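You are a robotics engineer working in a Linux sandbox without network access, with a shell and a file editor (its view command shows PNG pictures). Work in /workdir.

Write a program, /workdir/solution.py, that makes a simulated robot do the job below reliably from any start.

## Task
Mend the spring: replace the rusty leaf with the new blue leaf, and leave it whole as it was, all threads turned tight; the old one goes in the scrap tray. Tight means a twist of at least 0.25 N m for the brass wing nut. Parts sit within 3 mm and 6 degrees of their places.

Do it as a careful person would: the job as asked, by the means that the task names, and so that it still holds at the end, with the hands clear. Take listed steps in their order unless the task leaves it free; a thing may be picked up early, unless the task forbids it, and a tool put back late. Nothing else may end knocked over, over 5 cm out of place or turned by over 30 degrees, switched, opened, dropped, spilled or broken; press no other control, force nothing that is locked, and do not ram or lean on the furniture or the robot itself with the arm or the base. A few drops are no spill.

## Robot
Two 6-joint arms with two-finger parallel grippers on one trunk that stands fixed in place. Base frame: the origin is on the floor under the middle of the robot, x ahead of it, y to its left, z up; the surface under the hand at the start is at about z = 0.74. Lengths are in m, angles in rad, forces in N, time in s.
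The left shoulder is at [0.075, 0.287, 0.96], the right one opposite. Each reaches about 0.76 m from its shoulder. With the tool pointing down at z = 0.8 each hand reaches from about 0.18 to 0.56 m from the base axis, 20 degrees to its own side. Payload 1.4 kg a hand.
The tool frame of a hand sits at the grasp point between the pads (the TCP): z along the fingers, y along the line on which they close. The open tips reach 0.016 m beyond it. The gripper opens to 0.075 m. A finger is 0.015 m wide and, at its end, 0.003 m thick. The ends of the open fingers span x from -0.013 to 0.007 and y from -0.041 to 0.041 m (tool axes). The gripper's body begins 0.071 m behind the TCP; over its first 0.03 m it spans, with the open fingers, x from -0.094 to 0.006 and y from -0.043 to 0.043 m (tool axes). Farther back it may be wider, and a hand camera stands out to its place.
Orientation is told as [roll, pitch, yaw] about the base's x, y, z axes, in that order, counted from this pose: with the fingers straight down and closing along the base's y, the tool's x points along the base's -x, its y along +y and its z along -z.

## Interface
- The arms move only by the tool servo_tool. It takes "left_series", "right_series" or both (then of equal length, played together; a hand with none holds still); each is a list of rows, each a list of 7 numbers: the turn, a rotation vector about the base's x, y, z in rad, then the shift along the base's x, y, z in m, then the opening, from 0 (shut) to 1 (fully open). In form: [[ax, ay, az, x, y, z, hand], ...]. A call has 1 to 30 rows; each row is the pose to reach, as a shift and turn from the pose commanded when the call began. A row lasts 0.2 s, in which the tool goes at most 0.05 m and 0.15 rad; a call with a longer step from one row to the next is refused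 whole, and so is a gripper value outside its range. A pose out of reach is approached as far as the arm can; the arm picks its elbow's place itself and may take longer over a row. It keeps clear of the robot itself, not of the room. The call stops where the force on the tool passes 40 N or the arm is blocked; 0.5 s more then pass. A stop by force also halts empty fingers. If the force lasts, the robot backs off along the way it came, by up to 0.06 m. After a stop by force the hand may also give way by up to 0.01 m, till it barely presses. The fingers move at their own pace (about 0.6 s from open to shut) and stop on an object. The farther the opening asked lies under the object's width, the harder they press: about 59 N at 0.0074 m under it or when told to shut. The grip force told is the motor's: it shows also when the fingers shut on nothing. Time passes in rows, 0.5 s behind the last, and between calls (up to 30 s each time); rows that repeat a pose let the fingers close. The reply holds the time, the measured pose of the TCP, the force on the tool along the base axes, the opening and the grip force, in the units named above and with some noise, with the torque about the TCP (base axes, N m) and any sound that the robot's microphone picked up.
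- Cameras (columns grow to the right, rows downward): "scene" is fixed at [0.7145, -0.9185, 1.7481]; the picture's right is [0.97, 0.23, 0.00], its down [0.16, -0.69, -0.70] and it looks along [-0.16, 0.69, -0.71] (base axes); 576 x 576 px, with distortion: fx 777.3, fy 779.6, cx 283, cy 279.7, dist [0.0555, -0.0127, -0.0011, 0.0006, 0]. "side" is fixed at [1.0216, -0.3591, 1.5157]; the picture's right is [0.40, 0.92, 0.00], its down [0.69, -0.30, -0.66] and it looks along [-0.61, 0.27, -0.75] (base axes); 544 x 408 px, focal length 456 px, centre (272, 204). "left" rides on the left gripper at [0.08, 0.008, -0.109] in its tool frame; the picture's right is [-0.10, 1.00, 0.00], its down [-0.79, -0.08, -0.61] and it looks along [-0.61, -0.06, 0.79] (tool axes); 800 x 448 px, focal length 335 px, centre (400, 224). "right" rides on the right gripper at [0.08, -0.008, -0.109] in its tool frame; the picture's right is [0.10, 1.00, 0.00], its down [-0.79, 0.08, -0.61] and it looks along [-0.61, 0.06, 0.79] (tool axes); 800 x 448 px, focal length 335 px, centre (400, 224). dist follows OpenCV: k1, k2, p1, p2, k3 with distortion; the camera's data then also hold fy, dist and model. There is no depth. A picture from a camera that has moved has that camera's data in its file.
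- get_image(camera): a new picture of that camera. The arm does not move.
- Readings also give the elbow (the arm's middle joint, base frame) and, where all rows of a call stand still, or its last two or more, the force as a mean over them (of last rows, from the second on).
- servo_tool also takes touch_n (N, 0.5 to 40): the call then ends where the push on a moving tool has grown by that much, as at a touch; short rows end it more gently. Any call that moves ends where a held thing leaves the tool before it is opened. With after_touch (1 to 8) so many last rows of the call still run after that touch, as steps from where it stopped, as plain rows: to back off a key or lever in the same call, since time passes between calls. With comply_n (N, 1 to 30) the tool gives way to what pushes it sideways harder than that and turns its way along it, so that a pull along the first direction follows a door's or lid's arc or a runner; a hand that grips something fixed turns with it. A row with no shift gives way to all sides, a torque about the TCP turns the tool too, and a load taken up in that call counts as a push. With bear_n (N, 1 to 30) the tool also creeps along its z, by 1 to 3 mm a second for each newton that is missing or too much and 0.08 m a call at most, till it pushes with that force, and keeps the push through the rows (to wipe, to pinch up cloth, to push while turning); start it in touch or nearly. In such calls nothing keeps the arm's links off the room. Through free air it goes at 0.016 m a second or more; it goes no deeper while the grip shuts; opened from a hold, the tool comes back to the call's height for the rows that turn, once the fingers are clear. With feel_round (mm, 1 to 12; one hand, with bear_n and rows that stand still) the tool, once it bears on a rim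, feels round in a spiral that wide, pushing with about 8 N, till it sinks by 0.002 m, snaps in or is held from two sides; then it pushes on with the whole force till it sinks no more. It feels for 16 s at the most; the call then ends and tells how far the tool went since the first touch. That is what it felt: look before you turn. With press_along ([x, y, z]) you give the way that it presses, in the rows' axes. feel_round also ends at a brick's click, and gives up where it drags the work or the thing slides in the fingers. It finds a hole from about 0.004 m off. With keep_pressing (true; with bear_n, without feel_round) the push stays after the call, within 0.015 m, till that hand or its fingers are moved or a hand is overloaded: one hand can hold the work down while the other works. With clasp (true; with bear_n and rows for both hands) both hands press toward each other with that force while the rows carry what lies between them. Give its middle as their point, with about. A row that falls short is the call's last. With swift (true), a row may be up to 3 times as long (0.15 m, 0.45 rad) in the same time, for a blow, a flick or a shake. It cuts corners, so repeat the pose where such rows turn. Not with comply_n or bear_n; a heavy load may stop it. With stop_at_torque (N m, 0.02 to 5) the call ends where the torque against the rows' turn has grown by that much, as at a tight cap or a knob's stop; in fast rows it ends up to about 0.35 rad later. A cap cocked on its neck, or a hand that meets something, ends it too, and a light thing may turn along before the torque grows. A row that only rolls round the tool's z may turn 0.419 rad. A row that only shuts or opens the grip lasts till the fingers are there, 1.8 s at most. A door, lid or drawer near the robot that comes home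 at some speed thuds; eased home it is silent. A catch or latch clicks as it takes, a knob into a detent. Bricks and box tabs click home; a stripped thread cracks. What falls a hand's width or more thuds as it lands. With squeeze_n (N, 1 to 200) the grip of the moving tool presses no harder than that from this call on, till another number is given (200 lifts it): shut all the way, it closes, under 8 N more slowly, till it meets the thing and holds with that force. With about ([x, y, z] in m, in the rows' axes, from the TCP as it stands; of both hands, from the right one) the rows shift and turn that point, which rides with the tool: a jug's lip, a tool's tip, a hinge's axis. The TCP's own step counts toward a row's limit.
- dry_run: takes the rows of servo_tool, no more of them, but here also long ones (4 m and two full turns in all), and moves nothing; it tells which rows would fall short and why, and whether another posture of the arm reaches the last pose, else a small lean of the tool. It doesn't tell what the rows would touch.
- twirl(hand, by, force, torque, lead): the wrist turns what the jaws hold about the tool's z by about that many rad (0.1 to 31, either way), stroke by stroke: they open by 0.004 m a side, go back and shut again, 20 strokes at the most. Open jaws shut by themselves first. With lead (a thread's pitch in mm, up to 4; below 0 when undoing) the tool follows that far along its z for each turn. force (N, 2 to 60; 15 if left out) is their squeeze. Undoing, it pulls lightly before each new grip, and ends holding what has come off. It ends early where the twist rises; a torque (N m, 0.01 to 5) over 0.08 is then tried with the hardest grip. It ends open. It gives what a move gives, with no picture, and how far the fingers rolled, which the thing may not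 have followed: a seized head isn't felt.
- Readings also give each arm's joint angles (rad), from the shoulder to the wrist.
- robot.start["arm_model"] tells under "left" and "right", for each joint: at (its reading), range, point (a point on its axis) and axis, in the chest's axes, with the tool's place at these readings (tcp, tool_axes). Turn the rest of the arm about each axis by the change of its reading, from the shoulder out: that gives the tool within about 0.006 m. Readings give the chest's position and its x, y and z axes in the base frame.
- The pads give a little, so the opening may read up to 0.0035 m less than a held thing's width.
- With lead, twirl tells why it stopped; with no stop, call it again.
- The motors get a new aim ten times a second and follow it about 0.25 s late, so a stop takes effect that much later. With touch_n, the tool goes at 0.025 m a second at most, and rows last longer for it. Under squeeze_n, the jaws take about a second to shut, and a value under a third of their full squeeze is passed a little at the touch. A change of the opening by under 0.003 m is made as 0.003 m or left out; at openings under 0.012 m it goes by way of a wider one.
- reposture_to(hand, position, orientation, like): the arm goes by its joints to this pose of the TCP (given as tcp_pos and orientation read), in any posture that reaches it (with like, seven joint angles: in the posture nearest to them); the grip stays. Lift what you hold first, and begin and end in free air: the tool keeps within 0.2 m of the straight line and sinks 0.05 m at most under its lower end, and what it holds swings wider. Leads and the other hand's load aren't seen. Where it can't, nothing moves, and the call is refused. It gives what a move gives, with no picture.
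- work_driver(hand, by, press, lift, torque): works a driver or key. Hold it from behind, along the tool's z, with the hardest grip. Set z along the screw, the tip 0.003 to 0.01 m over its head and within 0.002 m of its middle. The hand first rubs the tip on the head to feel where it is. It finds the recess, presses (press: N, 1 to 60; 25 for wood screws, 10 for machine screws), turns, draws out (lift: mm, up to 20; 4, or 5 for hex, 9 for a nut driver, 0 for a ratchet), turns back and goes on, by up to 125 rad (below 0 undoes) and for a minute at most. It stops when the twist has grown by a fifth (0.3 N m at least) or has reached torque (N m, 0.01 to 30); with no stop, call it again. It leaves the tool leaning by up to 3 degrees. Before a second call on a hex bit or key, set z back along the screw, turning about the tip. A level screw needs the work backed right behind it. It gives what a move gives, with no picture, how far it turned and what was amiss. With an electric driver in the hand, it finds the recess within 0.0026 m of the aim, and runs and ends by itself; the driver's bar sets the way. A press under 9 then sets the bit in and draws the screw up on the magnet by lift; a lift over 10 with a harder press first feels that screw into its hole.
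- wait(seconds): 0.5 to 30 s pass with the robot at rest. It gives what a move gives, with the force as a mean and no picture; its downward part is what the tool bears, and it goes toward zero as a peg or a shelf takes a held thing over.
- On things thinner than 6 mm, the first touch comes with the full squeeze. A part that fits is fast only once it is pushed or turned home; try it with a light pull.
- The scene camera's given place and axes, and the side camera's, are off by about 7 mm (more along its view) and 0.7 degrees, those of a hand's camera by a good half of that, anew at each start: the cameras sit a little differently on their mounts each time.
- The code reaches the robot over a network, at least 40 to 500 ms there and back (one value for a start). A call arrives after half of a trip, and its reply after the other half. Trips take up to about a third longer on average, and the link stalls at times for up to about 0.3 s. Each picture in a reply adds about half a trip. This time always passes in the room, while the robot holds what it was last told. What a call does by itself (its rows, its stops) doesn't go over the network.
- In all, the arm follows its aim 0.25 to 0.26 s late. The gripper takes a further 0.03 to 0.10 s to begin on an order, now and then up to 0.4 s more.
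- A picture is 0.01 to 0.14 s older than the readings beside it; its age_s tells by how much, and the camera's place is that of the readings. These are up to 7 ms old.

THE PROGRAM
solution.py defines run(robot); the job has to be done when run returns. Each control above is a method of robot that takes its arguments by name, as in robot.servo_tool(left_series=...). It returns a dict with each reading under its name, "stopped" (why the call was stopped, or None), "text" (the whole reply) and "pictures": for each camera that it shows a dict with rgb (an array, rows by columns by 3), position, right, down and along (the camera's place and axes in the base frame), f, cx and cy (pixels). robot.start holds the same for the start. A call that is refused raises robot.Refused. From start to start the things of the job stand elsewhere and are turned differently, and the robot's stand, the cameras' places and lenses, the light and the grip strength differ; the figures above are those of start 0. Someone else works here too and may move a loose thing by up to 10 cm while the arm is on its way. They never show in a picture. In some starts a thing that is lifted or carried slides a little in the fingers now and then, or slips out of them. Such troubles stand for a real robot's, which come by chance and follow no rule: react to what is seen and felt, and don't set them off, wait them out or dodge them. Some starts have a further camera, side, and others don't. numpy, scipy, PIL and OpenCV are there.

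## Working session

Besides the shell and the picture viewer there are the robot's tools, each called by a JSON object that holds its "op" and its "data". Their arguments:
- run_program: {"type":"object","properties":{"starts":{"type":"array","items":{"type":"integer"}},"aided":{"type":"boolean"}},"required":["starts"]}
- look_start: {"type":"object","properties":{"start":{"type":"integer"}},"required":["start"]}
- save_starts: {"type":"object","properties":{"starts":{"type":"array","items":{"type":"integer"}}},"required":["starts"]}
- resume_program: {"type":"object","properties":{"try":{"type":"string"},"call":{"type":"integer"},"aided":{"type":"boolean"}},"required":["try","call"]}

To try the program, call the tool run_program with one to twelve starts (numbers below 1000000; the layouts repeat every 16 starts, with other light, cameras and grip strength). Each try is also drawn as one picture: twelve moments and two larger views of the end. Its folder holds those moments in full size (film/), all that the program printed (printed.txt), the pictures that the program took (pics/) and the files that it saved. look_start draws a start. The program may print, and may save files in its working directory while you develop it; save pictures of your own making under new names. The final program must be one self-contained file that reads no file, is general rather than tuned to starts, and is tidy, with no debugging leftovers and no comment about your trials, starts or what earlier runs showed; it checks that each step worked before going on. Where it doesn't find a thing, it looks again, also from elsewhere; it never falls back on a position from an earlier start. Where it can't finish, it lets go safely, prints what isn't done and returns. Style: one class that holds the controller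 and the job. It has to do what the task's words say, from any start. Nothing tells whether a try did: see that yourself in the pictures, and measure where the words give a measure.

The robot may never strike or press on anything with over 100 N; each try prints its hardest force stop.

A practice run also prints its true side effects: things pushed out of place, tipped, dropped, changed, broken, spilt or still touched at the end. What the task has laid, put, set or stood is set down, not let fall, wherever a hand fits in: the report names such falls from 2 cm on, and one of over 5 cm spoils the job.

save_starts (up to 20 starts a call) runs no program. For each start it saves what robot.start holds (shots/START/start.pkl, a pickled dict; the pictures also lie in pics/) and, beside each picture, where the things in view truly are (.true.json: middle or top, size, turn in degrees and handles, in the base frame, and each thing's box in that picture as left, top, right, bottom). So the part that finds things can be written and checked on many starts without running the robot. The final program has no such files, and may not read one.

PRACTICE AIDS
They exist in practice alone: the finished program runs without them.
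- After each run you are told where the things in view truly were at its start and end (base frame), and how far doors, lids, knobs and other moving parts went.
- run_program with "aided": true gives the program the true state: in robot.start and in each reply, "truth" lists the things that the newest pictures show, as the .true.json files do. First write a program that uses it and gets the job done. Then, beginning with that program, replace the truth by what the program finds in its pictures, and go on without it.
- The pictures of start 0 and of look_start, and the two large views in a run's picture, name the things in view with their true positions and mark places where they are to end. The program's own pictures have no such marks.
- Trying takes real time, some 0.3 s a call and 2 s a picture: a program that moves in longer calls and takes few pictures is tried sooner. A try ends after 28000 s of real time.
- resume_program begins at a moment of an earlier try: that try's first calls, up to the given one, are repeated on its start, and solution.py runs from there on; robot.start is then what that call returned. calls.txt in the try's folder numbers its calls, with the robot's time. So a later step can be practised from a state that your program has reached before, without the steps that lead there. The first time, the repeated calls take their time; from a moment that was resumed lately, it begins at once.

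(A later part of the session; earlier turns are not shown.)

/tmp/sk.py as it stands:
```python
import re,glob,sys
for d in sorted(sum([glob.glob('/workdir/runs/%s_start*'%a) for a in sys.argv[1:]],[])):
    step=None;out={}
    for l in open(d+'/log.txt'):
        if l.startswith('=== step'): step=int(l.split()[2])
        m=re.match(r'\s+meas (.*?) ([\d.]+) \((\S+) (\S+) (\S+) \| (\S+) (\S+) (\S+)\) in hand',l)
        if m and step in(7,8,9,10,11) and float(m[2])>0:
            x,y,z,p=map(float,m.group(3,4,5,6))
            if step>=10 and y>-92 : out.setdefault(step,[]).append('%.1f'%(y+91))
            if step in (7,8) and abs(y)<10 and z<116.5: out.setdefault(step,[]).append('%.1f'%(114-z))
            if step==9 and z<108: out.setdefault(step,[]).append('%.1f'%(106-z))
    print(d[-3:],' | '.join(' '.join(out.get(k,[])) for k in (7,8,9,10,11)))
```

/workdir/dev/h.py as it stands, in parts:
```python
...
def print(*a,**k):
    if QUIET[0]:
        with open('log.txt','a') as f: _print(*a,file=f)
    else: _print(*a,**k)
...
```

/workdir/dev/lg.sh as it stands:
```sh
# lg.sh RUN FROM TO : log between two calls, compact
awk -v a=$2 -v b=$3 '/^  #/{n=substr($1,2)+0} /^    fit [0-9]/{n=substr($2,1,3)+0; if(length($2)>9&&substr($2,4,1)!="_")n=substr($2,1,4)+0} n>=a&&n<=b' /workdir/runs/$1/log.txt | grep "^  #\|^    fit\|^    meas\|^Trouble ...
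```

{"op": "run_program", "data": {"starts": [1004,1005,1006,1007,1008,1009,1010,1011,1012,1013,1014,1015]}}

```text
start 1004: the program ran to its end; ended at 1236 s after 568 calls; force stops 0; side effects: none; picture: runs/061_start1004/film.png
truly, at the start (base frame, m): long black leaf middle [0.435, 0.152, 0.804], turned -45.0 degrees; blue leaf middle [0.264, 0.213, 0.749], turned -48.0 degrees; short black leaf middle [0.435, 0.152, 0.826], turned -45.0 degrees; red clip pin middle [0.354, 0.224, 0.824], turned -45.0 degrees; red clip pin middle [0.507, 0.071, 0.824], turned -45.0 degrees; brass wing nut middle [0.435, 0.152, 0.844], turned -45.0 degrees; rusty leaf middle [0.435, 0.152, 0.815], turned -45.0 degrees; scrap top [0.53, -0.134, 0.744], turned -45.0 degrees; leaflet middle [0.626, 0.35, 0.873], turned -53.0 degrees; scrap tray middle [0.53, -0.134, 0.752], turned -45.0 degrees
truly, at the end (base frame, m): long black leaf middle [0.435, 0.152, 0.804], turned -45.0 degrees; blue leaf middle [0.435, 0.152, 0.815], turned -45.0 degrees; short black leaf middle [0.434, 0.153, 0.826], turned -45.0 degrees; red clip pin middle [0.354, 0.224, 0.824], turned -44.0 degrees; red clip pin middle [0.506, 0.071, 0.824], turned -45.0 degrees; brass wing nut middle [0.435, 0.152, 0.844], turned -136.0 degrees; rusty leaf middle [0.526, -0.124, 0.753], turned -43.0 degrees; scrap top [0.53, -0.134, 0.744], turned -45.0 degrees; leaflet middle [0.626, 0.35, 0.873], turned -53.0 degrees; scrap tray middle [0.53, -0.134, 0.752], turned -45.0 degrees
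0:#13 1:#13 2:#31 3:#50 [#180 DROP nut at [ -1.  -2. 123.]] [#181 dropped] 4:#205 [#212 DROP short leaf at [  1.  -1. 101.]] [#213 dropped] [#226 stopped in row 11 (left hand): the held thing left the tool; the commanded pose is now the] 5:#234 [#244 DROP rusty leaf at [ 261. -134.   52.]] [#245 dropped] 6:#254 7:#289 8:#316 9:#479 10:#516 11:#567 12:#567 13:#568 t=1235 real=1060

start 1005: the program ran to its end; ended at 1653 s after 678 calls; force stops 0; side effects: none; picture: runs/061_start1005/film.png
truly, at the start (base frame, m): long black leaf middle [0.47, 0.046, 0.804], turned -45.0 degrees; blue leaf middle [0.24, 0.139, 0.749], turned -52.0 degrees; short black leaf middle [0.47, 0.046, 0.826], turned -45.0 degrees; red clip pin middle [0.389, 0.118, 0.824], turned -45.0 degrees; red clip pin middle [0.542, -0.035, 0.824], turned -45.0 degrees; brass wing nut middle [0.47, 0.046, 0.844], turned -45.0 degrees; rusty leaf middle [0.47, 0.046, 0.815], turned -45.0 degrees; scrap top [0.566, -0.24, 0.744], turned -45.0 degrees; leaflet middle [0.565, 0.268, 0.873], turned -25.0 degrees; scrap tray middle [0.566, -0.24, 0.752], turned -45.0 degrees
truly, at the end (base frame, m): long black leaf middle [0.47, 0.046, 0.804], turned -45.0 degrees; blue leaf middle [0.47, 0.047, 0.815], turned -45.0 degrees; short black leaf middle [0.471, 0.046, 0.826], turned -45.0 degrees; red clip pin middle [0.389, 0.118, 0.824], turned -46.0 degrees; red clip pin middle [0.541, -0.035, 0.824], turned -45.0 degrees; brass wing nut middle [0.47, 0.046, 0.844], turned -151.0 degrees; rusty leaf middle [0.556, -0.232, 0.753], turned 139.0 degrees; scrap top [0.566, -0.24, 0.744], turned -45.0 degrees; leaflet middle [0.571, 0.297, 0.873], turned -33.0 degrees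; scrap tray middle [0.566, -0.24, 0.752], turned -45.0 degrees
0:#13 [#21 DROP blue leaf at [-177. -144.   22.]] [#22 dropped] 1:#31 2:#49 3:#66 [#188 DROP nut at [   0. -108.   83.]] [#189 dropped] 4:#196 5:#214 [#220 DROP rusty leaf at [-1.  2. 89.]] [#221 dropped] 6:#246 7:#280 8:#314 9:#477 10:#560 11:#636 12:#677 13:#678 t=1653 real=1287

start 1006: the program ran to its end; ended at 1263 s after 555 calls; force stops 0; side effects: none; picture: runs/061_start1006/film.png
truly, at the start (base frame, m): long black leaf middle [0.435, 0.081, 0.804], turned -45.0 degrees; blue leaf middle [0.255, 0.15, 0.749], turned -65.0 degrees; short black leaf middle [0.435, 0.081, 0.826], turned -45.0 degrees; red clip pin middle [0.354, 0.153, 0.824], turned -45.0 degrees; red clip pin middle [0.507, 0.0, 0.824], turned -45.0 degrees; brass wing nut middle [0.435, 0.081, 0.844], turned -45.0 degrees; rusty leaf middle [0.435, 0.081, 0.815], turned -45.0 degrees; scrap top [0.53, -0.205, 0.744], turned -45.0 degrees; scrap tray middle [0.53, -0.205, 0.752], turned -45.0 degrees; leaflet middle [0.602, 0.306, 0.873], turned -51.0 degrees
truly, at the end (base frame, m): long black leaf middle [0.435, 0.081, 0.804], turned -45.0 degrees; blue leaf middle [0.434, 0.081, 0.815], turned -45.0 degrees; short black leaf middle [0.434, 0.081, 0.826], turned -45.0 degrees; red clip pin middle [0.354, 0.153, 0.824], turned -46.0 degrees; red clip pin middle [0.506, 0.001, 0.824], turned -45.0 degrees; brass wing nut middle [0.435, 0.081, 0.844], turned 28.0 degrees; rusty leaf middle [0.516, -0.192, 0.753], turned -46.0 degrees; scrap top [0.53, -0.205, 0.744], turned -45.0 degrees; leaflet middle [0.602, 0.306, 0.873], turned -51.0 degrees; scrap tray middle [0.53, -0.205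, 0.752], turned -45.0 degrees
0:#13 1:#13 2:#28 3:#43 4:#170 5:#188 [#215 DROP rusty leaf at [ -69. -180.   50.]] [#216 dropped] 6:#245 7:#278 8:#308 9:#462 10:#506 11:#554 12:#554 13:#555 t=1263 real=1042

start 1007: the program ran to its end; ended at 1778 s after 867 calls; force stops 0; side effects: none; picture: runs/061_start1007/film.png
truly, at the start (base frame, m): long black leaf middle [0.47, 0.046, 0.804], turned -45.0 degrees; blue leaf middle [0.305, 0.108, 0.749], turned -49.0 degrees; short black leaf middle [0.47, 0.046, 0.826], turned -45.0 degrees; red clip pin middle [0.389, 0.118, 0.824], turned -45.0 degrees; red clip pin middle [0.542, -0.035, 0.824], turned -45.0 degrees; brass wing nut middle [0.47, 0.046, 0.844], turned -45.0 degrees; rusty leaf middle [0.47, 0.046, 0.815], turned -45.0 degrees; scrap top [0.566, -0.24, 0.744], turned -45.0 degrees; scrap tray middle [0.566, -0.24, 0.752], turned -45.0 degrees
truly, at the end (base frame, m): long black leaf middle [0.47, 0.046, 0.804], turned -45.0 degrees; blue leaf middle [0.47, 0.047, 0.815], turned -45.0 degrees; short black leaf middle [0.47, 0.047, 0.826], turned -45.0 degrees; red clip pin middle [0.389, 0.117, 0.824], turned -45.0 degrees; red clip pin middle [0.542, -0.035, 0.824], turned -45.0 degrees; brass wing nut middle [0.47, 0.046, 0.844], turned -154.0 degrees; rusty leaf middle [0.556, -0.232, 0.753], turned 139.0 degrees; scrap top [0.566, -0.24, 0.744], turned -45.0 degrees; scrap tray middle [0.566, -0.24, 0.752], turned -45.0 degrees; leaflet middle [0.615, 0.146, 0.873], turned -36.0 degrees
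0:#13 1:#13 2:#29 3:#44 [#175 DROP nut at [  8. -73.  87.]] [#176 dropped] 4:#183 [#195 the fingers have caught the leaf below too] 5:#221 [#251 DROP rusty leaf at [ -27. -148.   66.]] [#252 dropped] 6:#282 [#290 DROP blue leaf at [-141. -114.   21.]] [#291 dropped] 7:#330 [#485 the short leaf doesn't go in] 8:#528 [#537 the nut is not well between the fingers] 9:#721 10:#818 11:#866 12:#866 13:#867 t=1778 real=1467

start 1008: the program ran to its end; ended at 1460 s after 698 calls; force stops 0; side effects: none; picture: runs/061_start1008/film.png
truly, at the start (base frame, m): long black leaf middle [0.47, 0.046, 0.804], turned -45.0 degrees; blue leaf middle [0.281, 0.096, 0.749], turned -50.0 degrees; short black leaf middle [0.47, 0.046, 0.826], turned -45.0 degrees; red clip pin middle [0.389, 0.118, 0.824], turned -45.0 degrees; red clip pin middle [0.542, -0.035, 0.824], turned -45.0 degrees; brass wing nut middle [0.47, 0.046, 0.844], turned -45.0 degrees; rusty leaf middle [0.47, 0.046, 0.815], turned -45.0 degrees; scrap top [0.566, -0.24, 0.744], turned -45.0 degrees; scrap tray middle [0.566, -0.24, 0.752], turned -45.0 degrees
truly, at the end (base frame, m): long black leaf middle [0.47, 0.046, 0.804], turned -45.0 degrees; blue leaf middle [0.47, 0.047, 0.815], turned -45.0 degrees; short black leaf middle [0.47, 0.045, 0.826], turned -45.0 degrees; red clip pin middle [0.389, 0.117, 0.824], turned -45.0 degrees; red clip pin middle [0.542, -0.035, 0.824], turned -54.0 degrees; brass wing nut middle [0.47, 0.046, 0.844], turned 31.0 degrees; rusty leaf middle [0.55, -0.231, 0.753], turned 139.0 degrees; scrap top [0.566, -0.24, 0.744], turned -45.0 degrees; scrap tray middle [0.566, -0.24, 0.752], turned -45.0 degrees; leaflet middle [0.69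, 0.267, 0.873], turned -39.0 degrees
0:#13 1:#13 2:#31 3:#49 [#147 DROP nut at [  4.  -5. 101.]] [#148 dropped] 4:#208 [#220 DROP short leaf at [ -3.  23. 135.]] [#221 dropped] 5:#228 [#236 stopped in row 9 (left hand): the held thing left the tool; the commanded pose is now the ] 6:#245 [#255 DROP blue leaf at [-169.  -98.  109.]] [#256 dropped] 7:#300 [#319 no hand can get at the short leaf] 8:#352 9:#519 [#519 no hand can get at the left pin] 10:#582 11:#650 12:#697 13:#698 t=1460 real=1234

start 1009: the program ran to its end; ended at 1460 s after 594 calls; force stops 0; side effects: none; picture: runs/061_start1009/film.png
truly, at the start (base frame, m): long black leaf middle [0.435, 0.223, 0.804], turned -45.0 degrees; blue leaf middle [0.24, 0.178, 0.749], turned -36.0 degrees; short black leaf middle [0.435, 0.223, 0.826], turned -45.0 degrees; red clip pin middle [0.354, 0.295, 0.824], turned -45.0 degrees; red clip pin middle [0.507, 0.142, 0.824], turned -45.0 degrees; brass wing nut middle [0.435, 0.223, 0.844], turned -45.0 degrees; rusty leaf middle [0.435, 0.223, 0.815], turned -45.0 degrees; scrap top [0.53, -0.063, 0.744], turned -45.0 degrees; scrap tray middle [0.53, -0.063, 0.752], turned -45.0 degrees; leaflet middle [0.594, 0.416, 0.873], turned -63.0 degrees
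truly, at the end (base frame, m): long black leaf middle [0.435, 0.223, 0.804], turned -45.0 degrees; blue leaf middle [0.435, 0.222, 0.815], turned -45.0 degrees; short black leaf middle [0.434, 0.223, 0.826], turned -45.0 degrees; red clip pin middle [0.353, 0.295, 0.824], turned -45.0 degrees; red clip pin middle [0.506, 0.142, 0.824], turned -45.0 degrees; brass wing nut middle [0.435, 0.223, 0.844], turned 43.0 degrees; rusty leaf middle [0.526, -0.059, 0.753], turned -38.0 degrees; scrap top [0.53, -0.063, 0.744], turned -45.0 degrees; leaflet middle [0.594, 0.416, 0.873], turned -63.0 degrees
0:#13 1:#27 2:#44 3:#66 4:#203 5:#220 [#229 DROP rusty leaf at [ 267. -134.   59.]] [#230 dropped] 6:#239 [#248 DROP blue leaf at [ -65. -121.   92.]] [#249 dropped] [#264 DROP blue leaf at [ -66. -123.   26.]] [#265 dropped] 7:#326 8:#356 9:#507 10:#546 11:#593 12:#593 13:#594 t=1460 real=1205

start 1010: the program ran to its end; ended at 1310 s after 559 calls; force stops 0; side effects: none; picture: runs/061_start1010/film.png
truly, at the start (base frame, m): long black leaf middle [0.4, 0.187, 0.804], turned -45.0 degrees; blue leaf middle [0.267, 0.146, 0.749], turned -37.0 degrees; short black leaf middle [0.4, 0.187, 0.826], turned -45.0 degrees; red clip pin middle [0.318, 0.259, 0.824], turned -45.0 degrees; red clip pin middle [0.471, 0.106, 0.824], turned -45.0 degrees; brass wing nut middle [0.4, 0.187, 0.844], turned -45.0 degrees; rusty leaf middle [0.4, 0.187, 0.815], turned -45.0 degrees; scrap top [0.495, -0.099, 0.744], turned -45.0 degrees; leaflet middle [0.5, 0.342, 0.873], turned -57.0 degrees; scrap tray middle [0.495, -0.099, 0.752], turned -45.0 degrees
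truly, at the end (base frame, m): long black leaf middle [0.4, 0.187, 0.804], turned -45.0 degrees; blue leaf middle [0.4, 0.188, 0.815], turned -45.0 degrees; short black leaf middle [0.4, 0.187, 0.826], turned -45.0 degrees; red clip pin middle [0.318, 0.259, 0.824], turned -45.0 degrees; red clip pin middle [0.471, 0.107, 0.824], turned -45.0 degrees; brass wing nut middle [0.4, 0.187, 0.844], turned 37.0 degrees; rusty leaf middle [0.479, -0.085, 0.753], turned -45.0 degrees; scrap top [0.495, -0.099, 0.744], turned -45.0 degrees; leaflet middle [0.5, 0.342, 0.873], turned -57.0 degrees; scrap tray middle [0.495, -0.099, 0.752], turned -45.0 degrees
0:#13 [#21 DROP blue leaf at [ -49. -112.   22.]] [#22 dropped] 1:#30 2:#46 3:#62 [#153 DROP nut at [ -1.  -2. 102.]] [#154 dropped] 4:#187 5:#204 [#210 DROP rusty leaf at [ -5.  -3. 117.]] [#211 dropped] 6:#239 7:#287 8:#314 9:#473 10:#510 11:#558 12:#558 13:#559 t=1310 real=1100

start 1011: the program ran to its end; ended at 1340 s after 593 calls; force stops 0; side effects: none; picture: runs/061_start1011/film.png
truly, at the start (base frame, m): long black leaf middle [0.47, 0.258, 0.804], turned -45.0 degrees; blue leaf middle [0.209, 0.439, 0.749], turned -51.0 degrees; short black leaf middle [0.47, 0.258, 0.826], turned -45.0 degrees; red clip pin middle [0.389, 0.33, 0.824], turned -45.0 degrees; red clip pin middle [0.542, 0.177, 0.824], turned -45.0 degrees; brass wing nut middle [0.47, 0.258, 0.844], turned -45.0 degrees; rusty leaf middle [0.47, 0.258, 0.815], turned -45.0 degrees; scrap top [0.566, -0.028, 0.744], turned -45.0 degrees; scrap tray middle [0.566, -0.028, 0.752], turned -45.0 degrees; leaflet middle [0.561, 0.487, 0.873], turned -66.0 degrees
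truly, at the end (base frame, m): long black leaf middle [0.47, 0.258, 0.804], turned -45.0 degrees; blue leaf middle [0.471, 0.258, 0.815], turned -45.0 degrees; short black leaf middle [0.47, 0.258, 0.826], turned -45.0 degrees; red clip pin middle [0.388, 0.33, 0.824], turned -45.0 degrees; red clip pin middle [0.542, 0.177, 0.824], turned -46.0 degrees; brass wing nut middle [0.47, 0.258, 0.844], turned 54.0 degrees; rusty leaf middle [0.556, -0.024, 0.753], turned -42.0 degrees; scrap top [0.566, -0.028, 0.744], turned -45.0 degrees; leaflet middle [0.561, 0.487, 0.873], turned -66.0 degrees
0:#13 1:#13 2:#29 3:#45 4:#172 [#181 DROP short leaf at [  1. -96. 110.]] [#182 dropped] 5:#190 [#201 DROP rusty leaf at [ 261. -136.   46.]] [#202 dropped] 6:#211 [#220 DROP blue leaf at [-315.  -57.  100.]] [#221 dropped] 7:#262 8:#338 [#345 stopped in row 7 (left hand): the held thing left the tool; the commanded pose is now the ] 9:#509 10:#547 11:#592 12:#592 13:#593 t=1340 real=1101

start 1012: the program ran to its end; ended at 1370 s after 572 calls; force stops 0; side effects: none; picture: runs/061_start1012/film.png
truly, at the start (base frame, m): long black leaf middle [0.435, 0.223, 0.804], turned -45.0 degrees; blue leaf middle [0.305, 0.289, 0.749], turned -139.0 degrees; short black leaf middle [0.435, 0.223, 0.826], turned -45.0 degrees; red clip pin middle [0.354, 0.294, 0.824], turned -45.0 degrees; red clip pin middle [0.507, 0.142, 0.824], turned -45.0 degrees; brass wing nut middle [0.435, 0.223, 0.844], turned -45.0 degrees; rusty leaf middle [0.435, 0.223, 0.815], turned -45.0 degrees; scrap top [0.53, -0.064, 0.744], turned -45.0 degrees; scrap tray middle [0.53, -0.064, 0.752], turned -45.0 degrees; leaflet middle [0.662, 0.426, 0.873], turned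 -35.0 degrees
truly, at the end (base frame, m): long black leaf middle [0.435, 0.223, 0.804], turned -45.0 degrees; blue leaf middle [0.435, 0.223, 0.815], turned 135.0 degrees; short black leaf middle [0.435, 0.223, 0.826], turned -45.0 degrees; red clip pin middle [0.353, 0.295, 0.824], turned -45.0 degrees; red clip pin middle [0.506, 0.142, 0.824], turned -45.0 degrees; brass wing nut middle [0.435, 0.223, 0.844], turned 45.0 degrees; rusty leaf middle [0.521, -0.056, 0.753], turned -45.0 degrees; scrap top [0.53, -0.064, 0.744], turned -45.0 degrees; leaflet middle [0.662, 0.426, 0.873], turned -35.0 degrees
0:#13 1:#29 2:#46 3:#63 [#155 DROP nut at [ -1.  -3. 100.]] [#156 dropped] 4:#201 [#207 DROP short leaf at [  1.   1. 100.]] [#208 dropped] 5:#231 [#240 DROP rusty leaf at [ 258. -135.   57.]] [#241 dropped] 6:#250 7:#283 8:#332 9:#482 10:#530 11:#571 12:#571 13:#572 t=1370 real=1136

start 1013: the program ran to its end; ended at 3443 s after 1689 calls; force stops 0; side effects: none; picture: runs/061_start1013/film.png
truly, at the start (base frame, m): long black leaf middle [0.4, 0.117, 0.804], turned -45.0 degrees; blue leaf middle [0.277, 0.191, 0.749], turned 37.0 degrees; short black leaf middle [0.4, 0.117, 0.826], turned -45.0 degrees; red clip pin middle [0.318, 0.188, 0.824], turned -45.0 degrees; red clip pin middle [0.471, 0.036, 0.824], turned -45.0 degrees; brass wing nut middle [0.4, 0.117, 0.844], turned -45.0 degrees; rusty leaf middle [0.4, 0.117, 0.815], turned -45.0 degrees; scrap top [0.426, -0.066, 0.744], turned 144.0 degrees; scrap tray middle [0.426, -0.066, 0.752], turned 144.0 degrees; leaflet middle [0.524, 0.385, 0.873], turned -43.0 degrees
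truly, at the end (base frame, m): long black leaf middle [0.399, 0.117, 0.804], turned -45.0 degrees; blue leaf middle [0.307, 0.34, 0.749], turned 135.0 degrees; short black leaf middle [0.501, 0.181, 0.746], turned -60.0 degrees; red clip pin middle [0.231, 0.032, 0.747], turned -175.0 degrees; red clip pin middle [0.456, -0.197, 0.747], turned -119.0 degrees; brass wing nut middle [0.264, 0.083, 0.752], turned -75.0 degrees; rusty leaf middle [0.382, 0.122, 0.832], turned -46.0 degrees; scrap top [0.426, -0.066, 0.744], turned 144.0 degrees; leaflet middle [0.524, 0.385, 0.873], turned -43.0 degrees; scrap tray middle [0.426, -0.066, 0.752], turned 144.0 degrees
0:#13 1:#28 2:#43 3:#61 4:#195 [#201 DROP short leaf at [ -2.  -2. 125.]] [#202 dropped] 5:#227 [#233 DROP rusty leaf at [ -5.  -1. 117.]] [#234 dropped] [#246 DROP rusty leaf at [-12.  -1. 140.]] [#247 dropped] [#268 no hand can get at the rusty leaf] 6:#273 [#285 something is in the left hand's way] [#464 the blue leaf doesn't go in] [#645 the blue leaf doesn't go in] [#674 something is in the left hand's way] [#699 something is in the left hand's way] [#728 something is in the left hand's way] [#946 the blue leaf doesn't go in] [#1175 the blue leaf doesn't go in] [#1389 the blue leaf doesn't go in] [#1615 the blue leaf doesn't go in] [#1647 something is in the left hand's way] [#1674 something is in the left hand's way] t=3443 real=4026

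start 1014: the program ran to its end; ended at 1679 s after 893 calls; force stops 0; side effects: none; picture: runs/061_start1014/film.png
truly, at the start (base frame, m): long black leaf middle [0.47, 0.046, 0.804], turned -45.0 degrees; blue leaf middle [0.255, 0.145, 0.749], turned -39.0 degrees; short black leaf middle [0.47, 0.046, 0.826], turned -45.0 degrees; red clip pin middle [0.389, 0.118, 0.824], turned -45.0 degrees; red clip pin middle [0.542, -0.035, 0.824], turned -45.0 degrees; brass wing nut middle [0.47, 0.046, 0.844], turned -45.0 degrees; rusty leaf middle [0.47, 0.046, 0.815], turned -45.0 degrees; scrap top [0.566, -0.24, 0.744], turned -45.0 degrees; scrap tray middle [0.566, -0.24, 0.752], turned -45.0 degrees
truly, at the end (base frame, m): long black leaf middle [0.47, 0.046, 0.804], turned -45.0 degrees; blue leaf middle [0.47, 0.046, 0.815], turned -45.0 degrees; short black leaf middle [0.47, 0.046, 0.826], turned -45.0 degrees; red clip pin middle [0.389, 0.117, 0.824], turned -45.0 degrees; red clip pin middle [0.542, -0.035, 0.824], turned -45.0 degrees; brass wing nut middle [0.47, 0.046, 0.844], turned 24.0 degrees; rusty leaf middle [0.55, -0.229, 0.753], turned 139.0 degrees; scrap top [0.566, -0.24, 0.744], turned -45.0 degrees; scrap tray middle [0.566, -0.24, 0.752], turned -45.0 degrees
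0:#13 1:#34 2:#51 3:#67 4:#207 [#216 DROP short leaf at [ 1.  1. 99.]] [#217 dropped] [#230 DROP short leaf at [  1.   0. 109.]] [#231 dropped] [#245 DROP short leaf at [  0.   1. 115.]] [#246 dropped] 5:#270 6:#313 7:#353 8:#484 9:#645 10:#846 11:#892 12:#892 13:#893 t=1679 real=1408

start 1015: the program ran to its end; ended at 1322 s after 566 calls; force stops 0; side effects: none; picture: runs/061_start1015/film.png
truly, at the start (base frame, m): long black leaf middle [0.435, 0.152, 0.804], turned -45.0 degrees; blue leaf middle [0.343, 0.187, 0.749], turned -132.0 degrees; short black leaf middle [0.435, 0.152, 0.826], turned -45.0 degrees; red clip pin middle [0.354, 0.224, 0.824], turned -45.0 degrees; red clip pin middle [0.507, 0.071, 0.824], turned -45.0 degrees; brass wing nut middle [0.435, 0.152, 0.844], turned -45.0 degrees; rusty leaf middle [0.435, 0.152, 0.815], turned -45.0 degrees; scrap top [0.53, -0.134, 0.744], turned -45.0 degrees; scrap tray middle [0.53, -0.134, 0.752], turned -45.0 degrees; leaflet middle [0.613, 0.339, 0.873], turned -46.0 degrees
truly, at the end (base frame, m): long black leaf middle [0.435, 0.152, 0.804], turned -45.0 degrees; blue leaf middle [0.429, 0.148, 0.838], turned -45.0 degrees; short black leaf middle [0.481, 0.239, 0.746], turned -45.0 degrees; red clip pin middle [0.388, 0.097, 0.747], turned -121.0 degrees; red clip pin middle [0.367, -0.014, 0.747], turned -45.0 degrees; brass wing nut middle [0.39, 0.048, 0.752], turned -31.0 degrees; rusty leaf middle [0.436, 0.102, 0.802], turned -12.0 degrees; scrap top [0.53, -0.134, 0.744], turned -45.0 degrees; leaflet middle [0.613, 0.339, 0.873], turned -46.0 degrees; scrap tray middle [0.53, -0.134, 0.752], turned -45.0 degrees
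0:#13 1:#28 2:#44 3:#60 4:#193 5:#214 [#224 DROP rusty leaf at [ 34.  -6. 138.]] [#225 dropped] [#238 the rusty leaf is not where it was] 6:#244 [#410 the blue leaf doesn't go in] [#439 DROP blue leaf at [ -2.  -3. 119.]] [#440 dropped] [#454 the blue leaf is not where it was] [#476 the blue leaf is not where it was] [#486 the blue leaf is not where it was] [#498 the blue leaf is not where it was] [#508 the blue leaf is not where it was] [#514 no hand can get at the blue leaf] [#523 the blue leaf is not where it was] [#535 the blue leaf is not where it was] [#541 the blue leaf is not where it was] [#563 the blue leaf is not where it was] t=1322 real=1276
```

```bash
cd /workdir; python3 /tmp/sk.py 061 | cut -c1-250; sh dev/lg.sh 061_start1008 596 655 120 | grep -v "^fit" | cut -c1-120
```

```text
004 7.3 | 6.9 | 1.3 2.3 | 9.0 | 8.2
005 6.2 | 6.8 | 2.4 1.8 | 8.4 | 7.8
006 6.2 | 6.8 | 3.1 2.3 | 9.3 | 7.8
007 6.6 | -2.2 -0.2 -1.1 0.0 -1.5 3.0 -0.1 -0.7 6.7 | 0.7 4.8 | 8.2 | 9.5
008 6.5 | 6.4 | 1.1 3.1 | 9.8 | 8.5
009 1.9 7.3 | 6.5 | 0.4 1.9 | 8.7 | 7.0
010 0.3 7.1 | 7.5 | 1.5 0.4 2.4 | 9.1 | 9.5
011 7.4 | 1.6 0.2 6.3 | 2.3 4.4 | 8.1 | 9.6
012 8.3 | 2.8 8.0 | 1.2 3.0 | 7.8 | 7.5
013  |  |  |  | 
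014 6.1 | -0.8 -0.8 5.2 -1.9 -1.1 -0.5 7.4 | 0.8 3.5 | 7.0 5.6 5.4 5.0 8.6 | 8.2
015 5.2 -2.1 -0.2 -0.9 4.3 -0.9 -0.8 -1.7 -1.5 -1.0 1.7 |  |  |  | 
#596 r -> (25 -170 23) off [-0.6 0.5 0.0] F [-0 -0 1] w 13.0 
#597 r -> (25 -170 18) off [0.3 0.9 2.8] F [-0 0 2] w 13.0 
#598 r -> (25 -170 20) off [0.1 0.1 -0.0] F [-1 0 2] w 13.0 
#599 open right 23 -> 22.9 f 0
#600 r -> (26 -169 55) off [0.2 0.5 1.3] F [ 0 1 -1] w 22.9 
meas right pin 0.82 (21.1 -176.7 6.9 | 0.3 -0.1 -32.0) 
#602 r -> (21 -178 89) off [0.3 0.5 2.2] F [ 0 1 -2] w 30.8 
meas right pin 0.82 (20.4 -176.5 6.9 | 0.1 0.0 -31.7) 
#604 r -> (20 -177 43) off [-0.5 -0.7 -0.3] F [-0 0 3] w 30.8 
meas right pin 0.80 (21.0 -175.4 6.8 | 0.0 -0.0 -31.8) 
#606 r -> (20 -176 19) off [0.4 -2.0 -0.2] F [-2 -1 4] w 30.8 
#607 r -> (20 -176 19) off [-0.1 2.3 0.6] F [-0 -2 3] w 30.8 
#608 r -> (20 -176 19) off [-0.1 0.7 0.1] F [ 0 3 -2] w 30.8 
#609 open right 0 -> 13.0 f 59
#610 r -> (20 -175 54) off [-0.2 -1.9 -2.5] F [ 0 1 -2] w 13.0 
#611 r -> (108 -105 97) off [-0.9 -1.4 -2.0] F [-0 -0 1] w 13.0 
#612 r -> (108 -96 97) off [-0.9 -2.0 -1.9] F [-2 -7 1] w 13.0 
#613 r -> (108 -96 97) off [0.1 -1.4 -1.0] F [-2 -3 0] w 13.0 
meas right pin 0.67 (108.0 -97.3 85.1 | 0.4 0.3 0.0) in hand (5.9 0.2 9.8 | 145.1 0.0 -89.9)
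#615 r -> (108 -94 96) off [-0.0 -1.6 -0.1] F [-1 -4 -0] w 13.0 
#616 r -> (108 -92 96) off [1.0 0.3 -0.5] F [-0 -2 1] w 13.0 
#617 r -> (108 -90 96) off [-0.6 -1.3 -1.4] F [-1 -3 -0] w 13.0 
#618 r -> (108 -90 96) off [0.6 -0.1 -0.2] F [-2 -3 0] w 13.0 
#619 r -> (108 -89 96) off [0.9 0.7 0.9] F [-1 -3 -0] w 13.0 
#620 r -> (108 -87 96) off [-0.7 -0.9 -1.1] F [-2 -3 0] w 13.0 
#621 r -> (108 -86 96) off [-0.1 -1.4 -1.4] F [-1 -3 0] w 13.0 
#622 r -> (109 -86 96) off [0.2 -0.7 -1.1] F [-1 -5 -1] w 13.0 
#623 r -> (108 -85 95) off [0.9 -0.2 0.3] F [-1 -1 -0] w 13.0 
#624 r -> (108 -84 97) off [0.0 -1.3 -0.5] F [ 1 1 -0] w 13.0 
#625 r -> (109 -84 96) off [0.2 -1.6 0.2] F [-2 -4 -0] w 13.0 
#626 r -> (107 -84 95) off [0.4 -0.4 -0.1] F [2 2 0] w 13.0 
#627 r -> (109 -83 97) off [-0.6 -2.2 -1.4] F [-2 -3 -1] w 13.0 
#628 r -> (109 -83 95) off [0.5 -0.5 0.7] F [-2 -2 1] w 13.0 
#629 r -> (109 -83 95) off [0.7 0.3 0.0] F [-1 -3 -1] w 13.0 
meas right pin 0.82 (108.2 -82.5 84.6 | -1.9 0.0 0.1) in hand (6.0 0.2 9.7 | 143.7 -0.1 -90.2)
#631 r -> (108 -76 96) off [-0.7 -0.8 -1.0] F [-2 -4 1] w 13.0 
#632 r -> (108 -70 96) off [-0.7 -0.7 -0.9] F [-2 -5 -0] w 13.0 
#633 r -> (108 -64 96) off [-0.3 -2.1 -0.6] F [-1 -4 -1] w 13.0 
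#634 r -> (108 -59 96) off [-0.6 -2.6 -0.7] F [-0 -5 -0] w 13.0 
#635 r -> (108 -54 96) off [-0.2 -0.3 -0.5] F [-1 -5 -0] w 13.0 
#636 r -> (108 -51 96) off [0.0 -0.5 -1.2] F [-3 -4 -1] w 13.0 
#637 r -> (108 -49 96) off [-0.5 -0.1 -0.6] F [ 0 -3 -1] w 13.0 
#638 r -> (108 -46 96) off [-0.2 -1.2 -1.0] F [-2 -4 0] w 13.0 
#639 r -> (108 -44 96) off [-0.5 -1.4 -0.3] F [-1 -5 -1] w 13.0 
#640 r -> (108 -43 96) off [0.1 -0.2 -0.8] F [-2 -5 -1] w 13.0 
#641 r -> (109 -42 96) off [-0.7 -1.0 -0.7] F [-2 -3 -1] w 13.0 
#642 r -> (108 -42 95) off [0.1 0.4 0.1] F [ 0 1 -0] w 13.0 
#643 r -> (108 -42 96) off [-2.1 2.0 0.3] F [ 0 -3 -5] w 13.0 
#644 r -> (108 -42 94) off [-0.7 3.4 -0.3] F [-0 0 -1] w 13.0 
#645 r -> (107 -39 94) off [0.9 -0.8 -0.4] F [-0 0 -1] w 13.0 
#646 open right 31 -> 30.8 f 0
#647 r -> (108 -40 128) off [1.0 1.3 -0.2] F [ 0 1 -2] w 30.8 
#648 r -> (148 -444 265) off [-1.7 1.6 2.1] F [1 2 1] w 30.8 
#649 l -> (24 -30 145) off [0.0 -1.0 -0.1] F [-1 1 2] w 60.1 
meas right pin 0.80 (107.9 -41.3 82.0 | 1.8 0.6 -0.4) 
=== step 12 put the rusty leaf in the tray
#651 l -> (-340 99 262) off [-0.8 1.3 0.9] F [1 2 1] w 60.1 
#652 r -> (13 -61 90) off [0.5 2.0 2.7] F [1 1 2] w 44.9 
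meas rusty leaf 0.89 (-25.2 -60.4 17.7 | 0.2 -0.1 -0.4) 
#654 r -> (12 -64 45) off [0.1 1.1 2.2] F [ 1 -1 1] w 44.9 
meas rusty leaf 0.75 (-24.4 -61.0 17.9 | 0.0 -0.7 -0.5) 
```

```bash
cd /workdir && sh dev/lg.sh 061_start1008 655 698 120 | grep -v "^fit" | cut -c1-120; ls runs/061_start1008/film | tr '\n' ' '
```

```text
meas rusty leaf 0.75 (-24.4 -61.0 17.9 | 0.0 -0.7 -0.5) 
#656 r -> (13 -65 41) off [0.6 -0.4 0.4] F [-0 0 1] w 44.9 
#657 r -> (13 -65 21) off [-2.7 0.7 3.1] F [-2 -5 4] w 44.9 
#658 r -> (13 -65 21) off [-0.4 0.2 3.0] F [-2 -1 4] w 44.9 
#659 r -> (13 -65 21) off [-0.3 0.3 2.9] F [-1 -6 5] w 44.9 
#660 r -> (13 -65 21) off [-0.2 0.3 2.9] F [-1 -3 6] w 44.9 
#661 r -> (13 -65 21) off [-0.5 0.3 2.7] F [-1 -5 6] w 44.9 
#662 r -> (13 -65 21) off [-0.5 0.3 2.7] F [-1 -2 7] w 44.9 
#663 r -> (13 -65 21) off [-0.1 0.2 2.7] F [-1 -2 8] w 44.9 
#664 r -> (13 -65 21) off [0.0 0.2 2.6] F [-2 -2 8] w 44.9 
#665 r -> (13 -65 21) off [-0.2 0.2 2.6] F [ 0 -1 9] w 44.9 
#666 r -> (13 -65 21) off [0.0 0.2 2.5] F [-0 -3 9] w 44.9 
#667 open right 0 -> 35.4 f 58
#668 r -> (-29 -128 29) off [-0.0 0.3 -4.7] F [-1 3 -7] w 35.4 
#669 r -> (-29 -128 20) off [0.3 -0.1 3.4] F [-0 0 6] w 35.4 
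#670 r -> (-28 -128 23) off [-0.0 -0.0 0.1] F [-0 -1 4] w 35.4 
#671 open right 45 -> 45.3 f 0
#672 r -> (-28 -127 59) off [2.1 -0.1 -4.7] F [-0 1 -1] w 45.3 
meas rusty leaf 0.77 (-63.6 -119.7 18.0 | 0.0 -0.8 -10.2) 
#675 r -> (-59 -120 96) off [1.0 1.6 -2.7] F [-0 -4 -0] w 53.5 
meas rusty leaf 0.77 (-68.1 -121.2 18.1 | -0.1 -0.2 -11.6) 
#677 r -> (-64 -122 50) off [0.4 2.1 -1.9] F [-1 0 1] w 53.5 
meas rusty leaf 0.61 (-67.6 -121.0 18.6 | -0.1 -0.8 -11.4) 
#679 r -> (-63 -122 27) off [0.1 1.0 -1.4] F [-1 -0 2] w 53.5 
#680 r -> (-63 -122 27) off [-0.3 -0.9 -1.2] F [ 1 -1 -1] w 53.5 
#681 r -> (-63 -122 27) off [0.0 1.5 -0.6] F [ 0 2 -1] w 53.5 
#682 open right 0 -> 35.0 f 59
#683 r -> (-63 -121 61) off [-0.1 -3.1 -4.1] F [-2 -5 -6] w 35.0 
#685 r -> (250 -136 73) off [-0.6 -3.8 0.2] F [-1 -1 -4] w 35.0 
meas rusty leaf 0.89 (254.2 -140.6 68.2 | 0.4 -0.6 -174.9) in hand (-1.4 -0.1 6.4 | 178.4 25.5 -0.5)
meas tray 0.50 (266.0 -136.1 1.2 | -0.1 -1.0 0.4) 
meas tray 0.73 (268.7 -137.1 3.2 | -0.5 -0.0 1.0) 
#687 r -> (251 -137 65) off [-1.2 -2.2 -0.1] F [-1 -3 -4] w 35.0 
#688 r -> (251 -137 59) off [-0.6 -0.5 1.4] F [-1 -1 -3] w 35.0 
#689 r -> (251 -137 54) off [-0.7 -0.3 0.4] F [ 1 -1 -4] w 35.0 
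#690 r -> (251 -137 48) off [-0.6 -1.8 0.2] F [-1 -2 -4] w 35.0 
#691 r -> (251 -137 43) off [-2.1 -2.2 -2.4] F [-0 -3 -3] w 35.0 
#692 r -> (250 -137 34) off [-0.6 -1.1 -0.7] F [-3 -5 -3] w 35.0 
#693 r -> (251 -137 28) off [-2.1 -2.4 1.5] F [-1 -2 3] w 35.0 
#694 r -> (249 -140 29) off [0.2 -0.2 0.0] F [-2 -1 2] w 35.0 
#695 open right 53 -> 52.8 f 0
#696 r -> (249 -140 64) off [1.3 0.5 -2.3] F [-1 0 -1] w 52.8 
meas rusty leaf 0.80 (255.3 -140.7 22.5 | 0.1 -0.1 -175.3) 
=== step 13 move the hands clear
#698 r -> (149 -445 266) off [0.0 1.1 0.5] F [2 1 1] w 52.8 
00_0s.png 01_56s.png 02_105s.png 03_157s.png 04_220s.png 05_340s.png 06_475s.png 07_735s.png 08_865s.png 09_1018s.png 10_1259s.png 11_1460s.png 
```

View /workdir/runs/061_start1008/film.png

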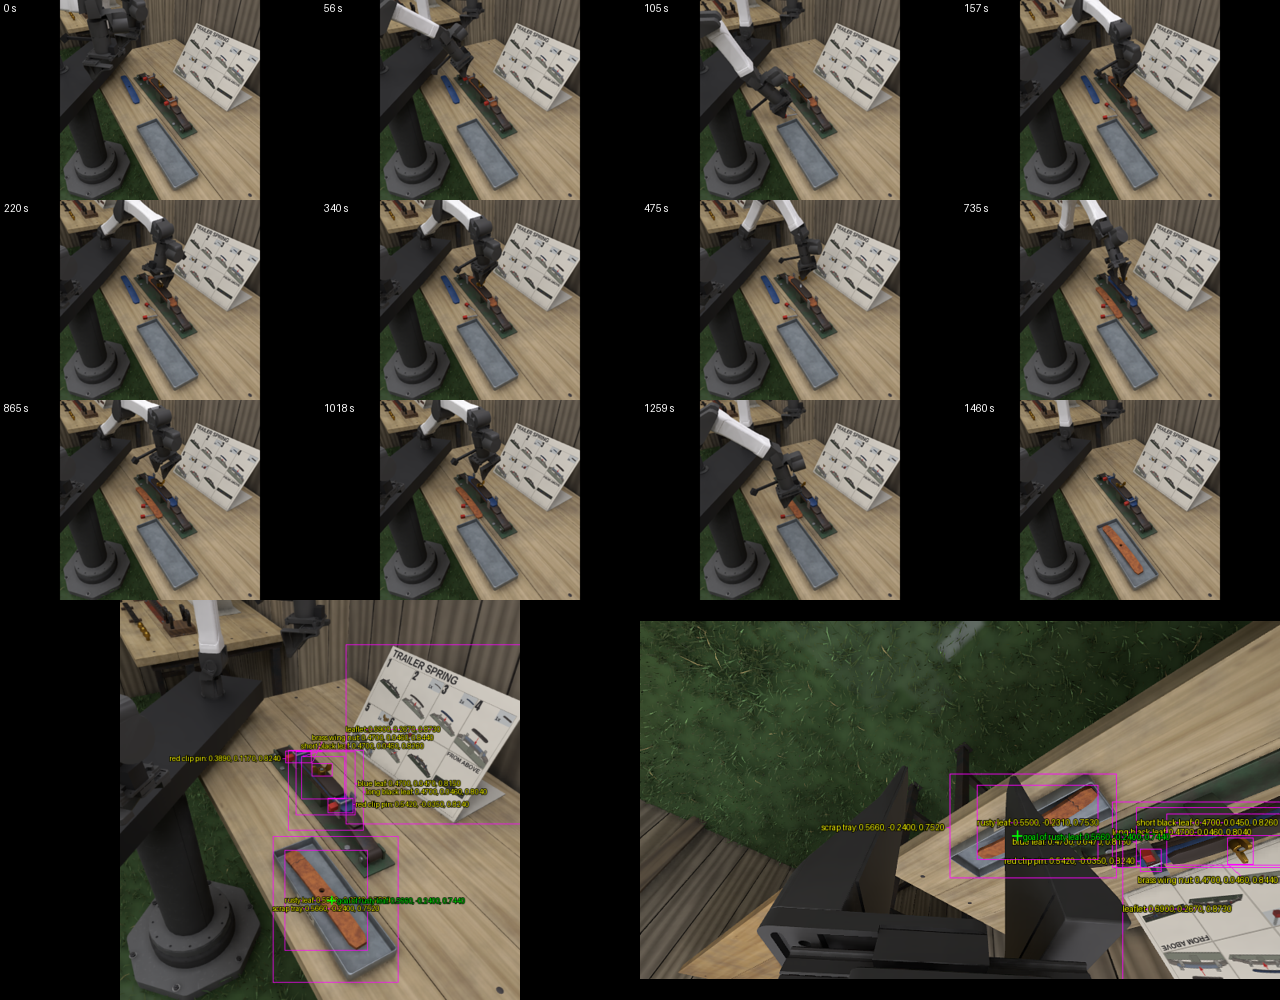

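```bash
cd /workdir && python3 - <<'P'
import cv2,numpy as np
a=cv2.imread('runs/061_start1008/film.png')[800:920,1100:1260]
b=cv2.imread('runs/061_start1008/film/11_1460s.png');print(b.shape)
c=cv2.imread('runs/061_start1008/film/00_0s.png')
h,w=b.shape[:2];s=w/400
crop=lambda i:cv2.resize(i[int(130*s):int(230*s),int(150*s):int(270*s)],(576,480),interpolation=cv2.INTER_CUBIC)
cv2.imwrite('view/a.png',np.hstack([cv2.resize(a,(640,480),interpolation=cv2.INTER_CUBIC),crop(b),crop(c)]))
P
grep "meas right pin" runs/061_start1008/log.txt | cut -c1-90
```

```text
(400, 640, 3)
    meas right pin 0.88 (107.9 -40.6 82.6 | 1.3 -0.1 -0.2) 
    meas right pin 0.80 (69.6 -132.9 29.0 | -0.9 -0.0 -15.5) in hand (6.3 -0.0 10.2 | 144.
    meas right pin 0.85 (70.2 -130.9 6.7 | -0.4 0.1 -14.9) 
    meas right pin 0.64 (60.6 -137.8 7.0 | -0.1 -0.0 -11.9) 
    meas right pin 0.75 (60.9 -137.4 7.1 | -0.2 0.0 -11.7) 
    meas right pin 0.68 (60.9 -137.6 7.0 | 0.0 0.0 -11.7) 
    meas right pin 0.82 (21.1 -176.7 6.9 | 0.3 -0.1 -32.0) 
    meas right pin 0.82 (20.4 -176.5 6.9 | 0.1 0.0 -31.7) 
    meas right pin 0.80 (21.0 -175.4 6.8 | 0.0 -0.0 -31.8) 
    meas right pin 0.67 (108.0 -97.3 85.1 | 0.4 0.3 0.0) in hand (5.9 0.2 9.8 | 145.1 0.0 
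    meas right pin 0.82 (108.2 -82.5 84.6 | -1.9 0.0 0.1) in hand (6.0 0.2 9.7 | 143.7 -0.
    meas right pin 0.80 (107.9 -41.3 82.0 | 1.8 0.6 -0.4) 
```

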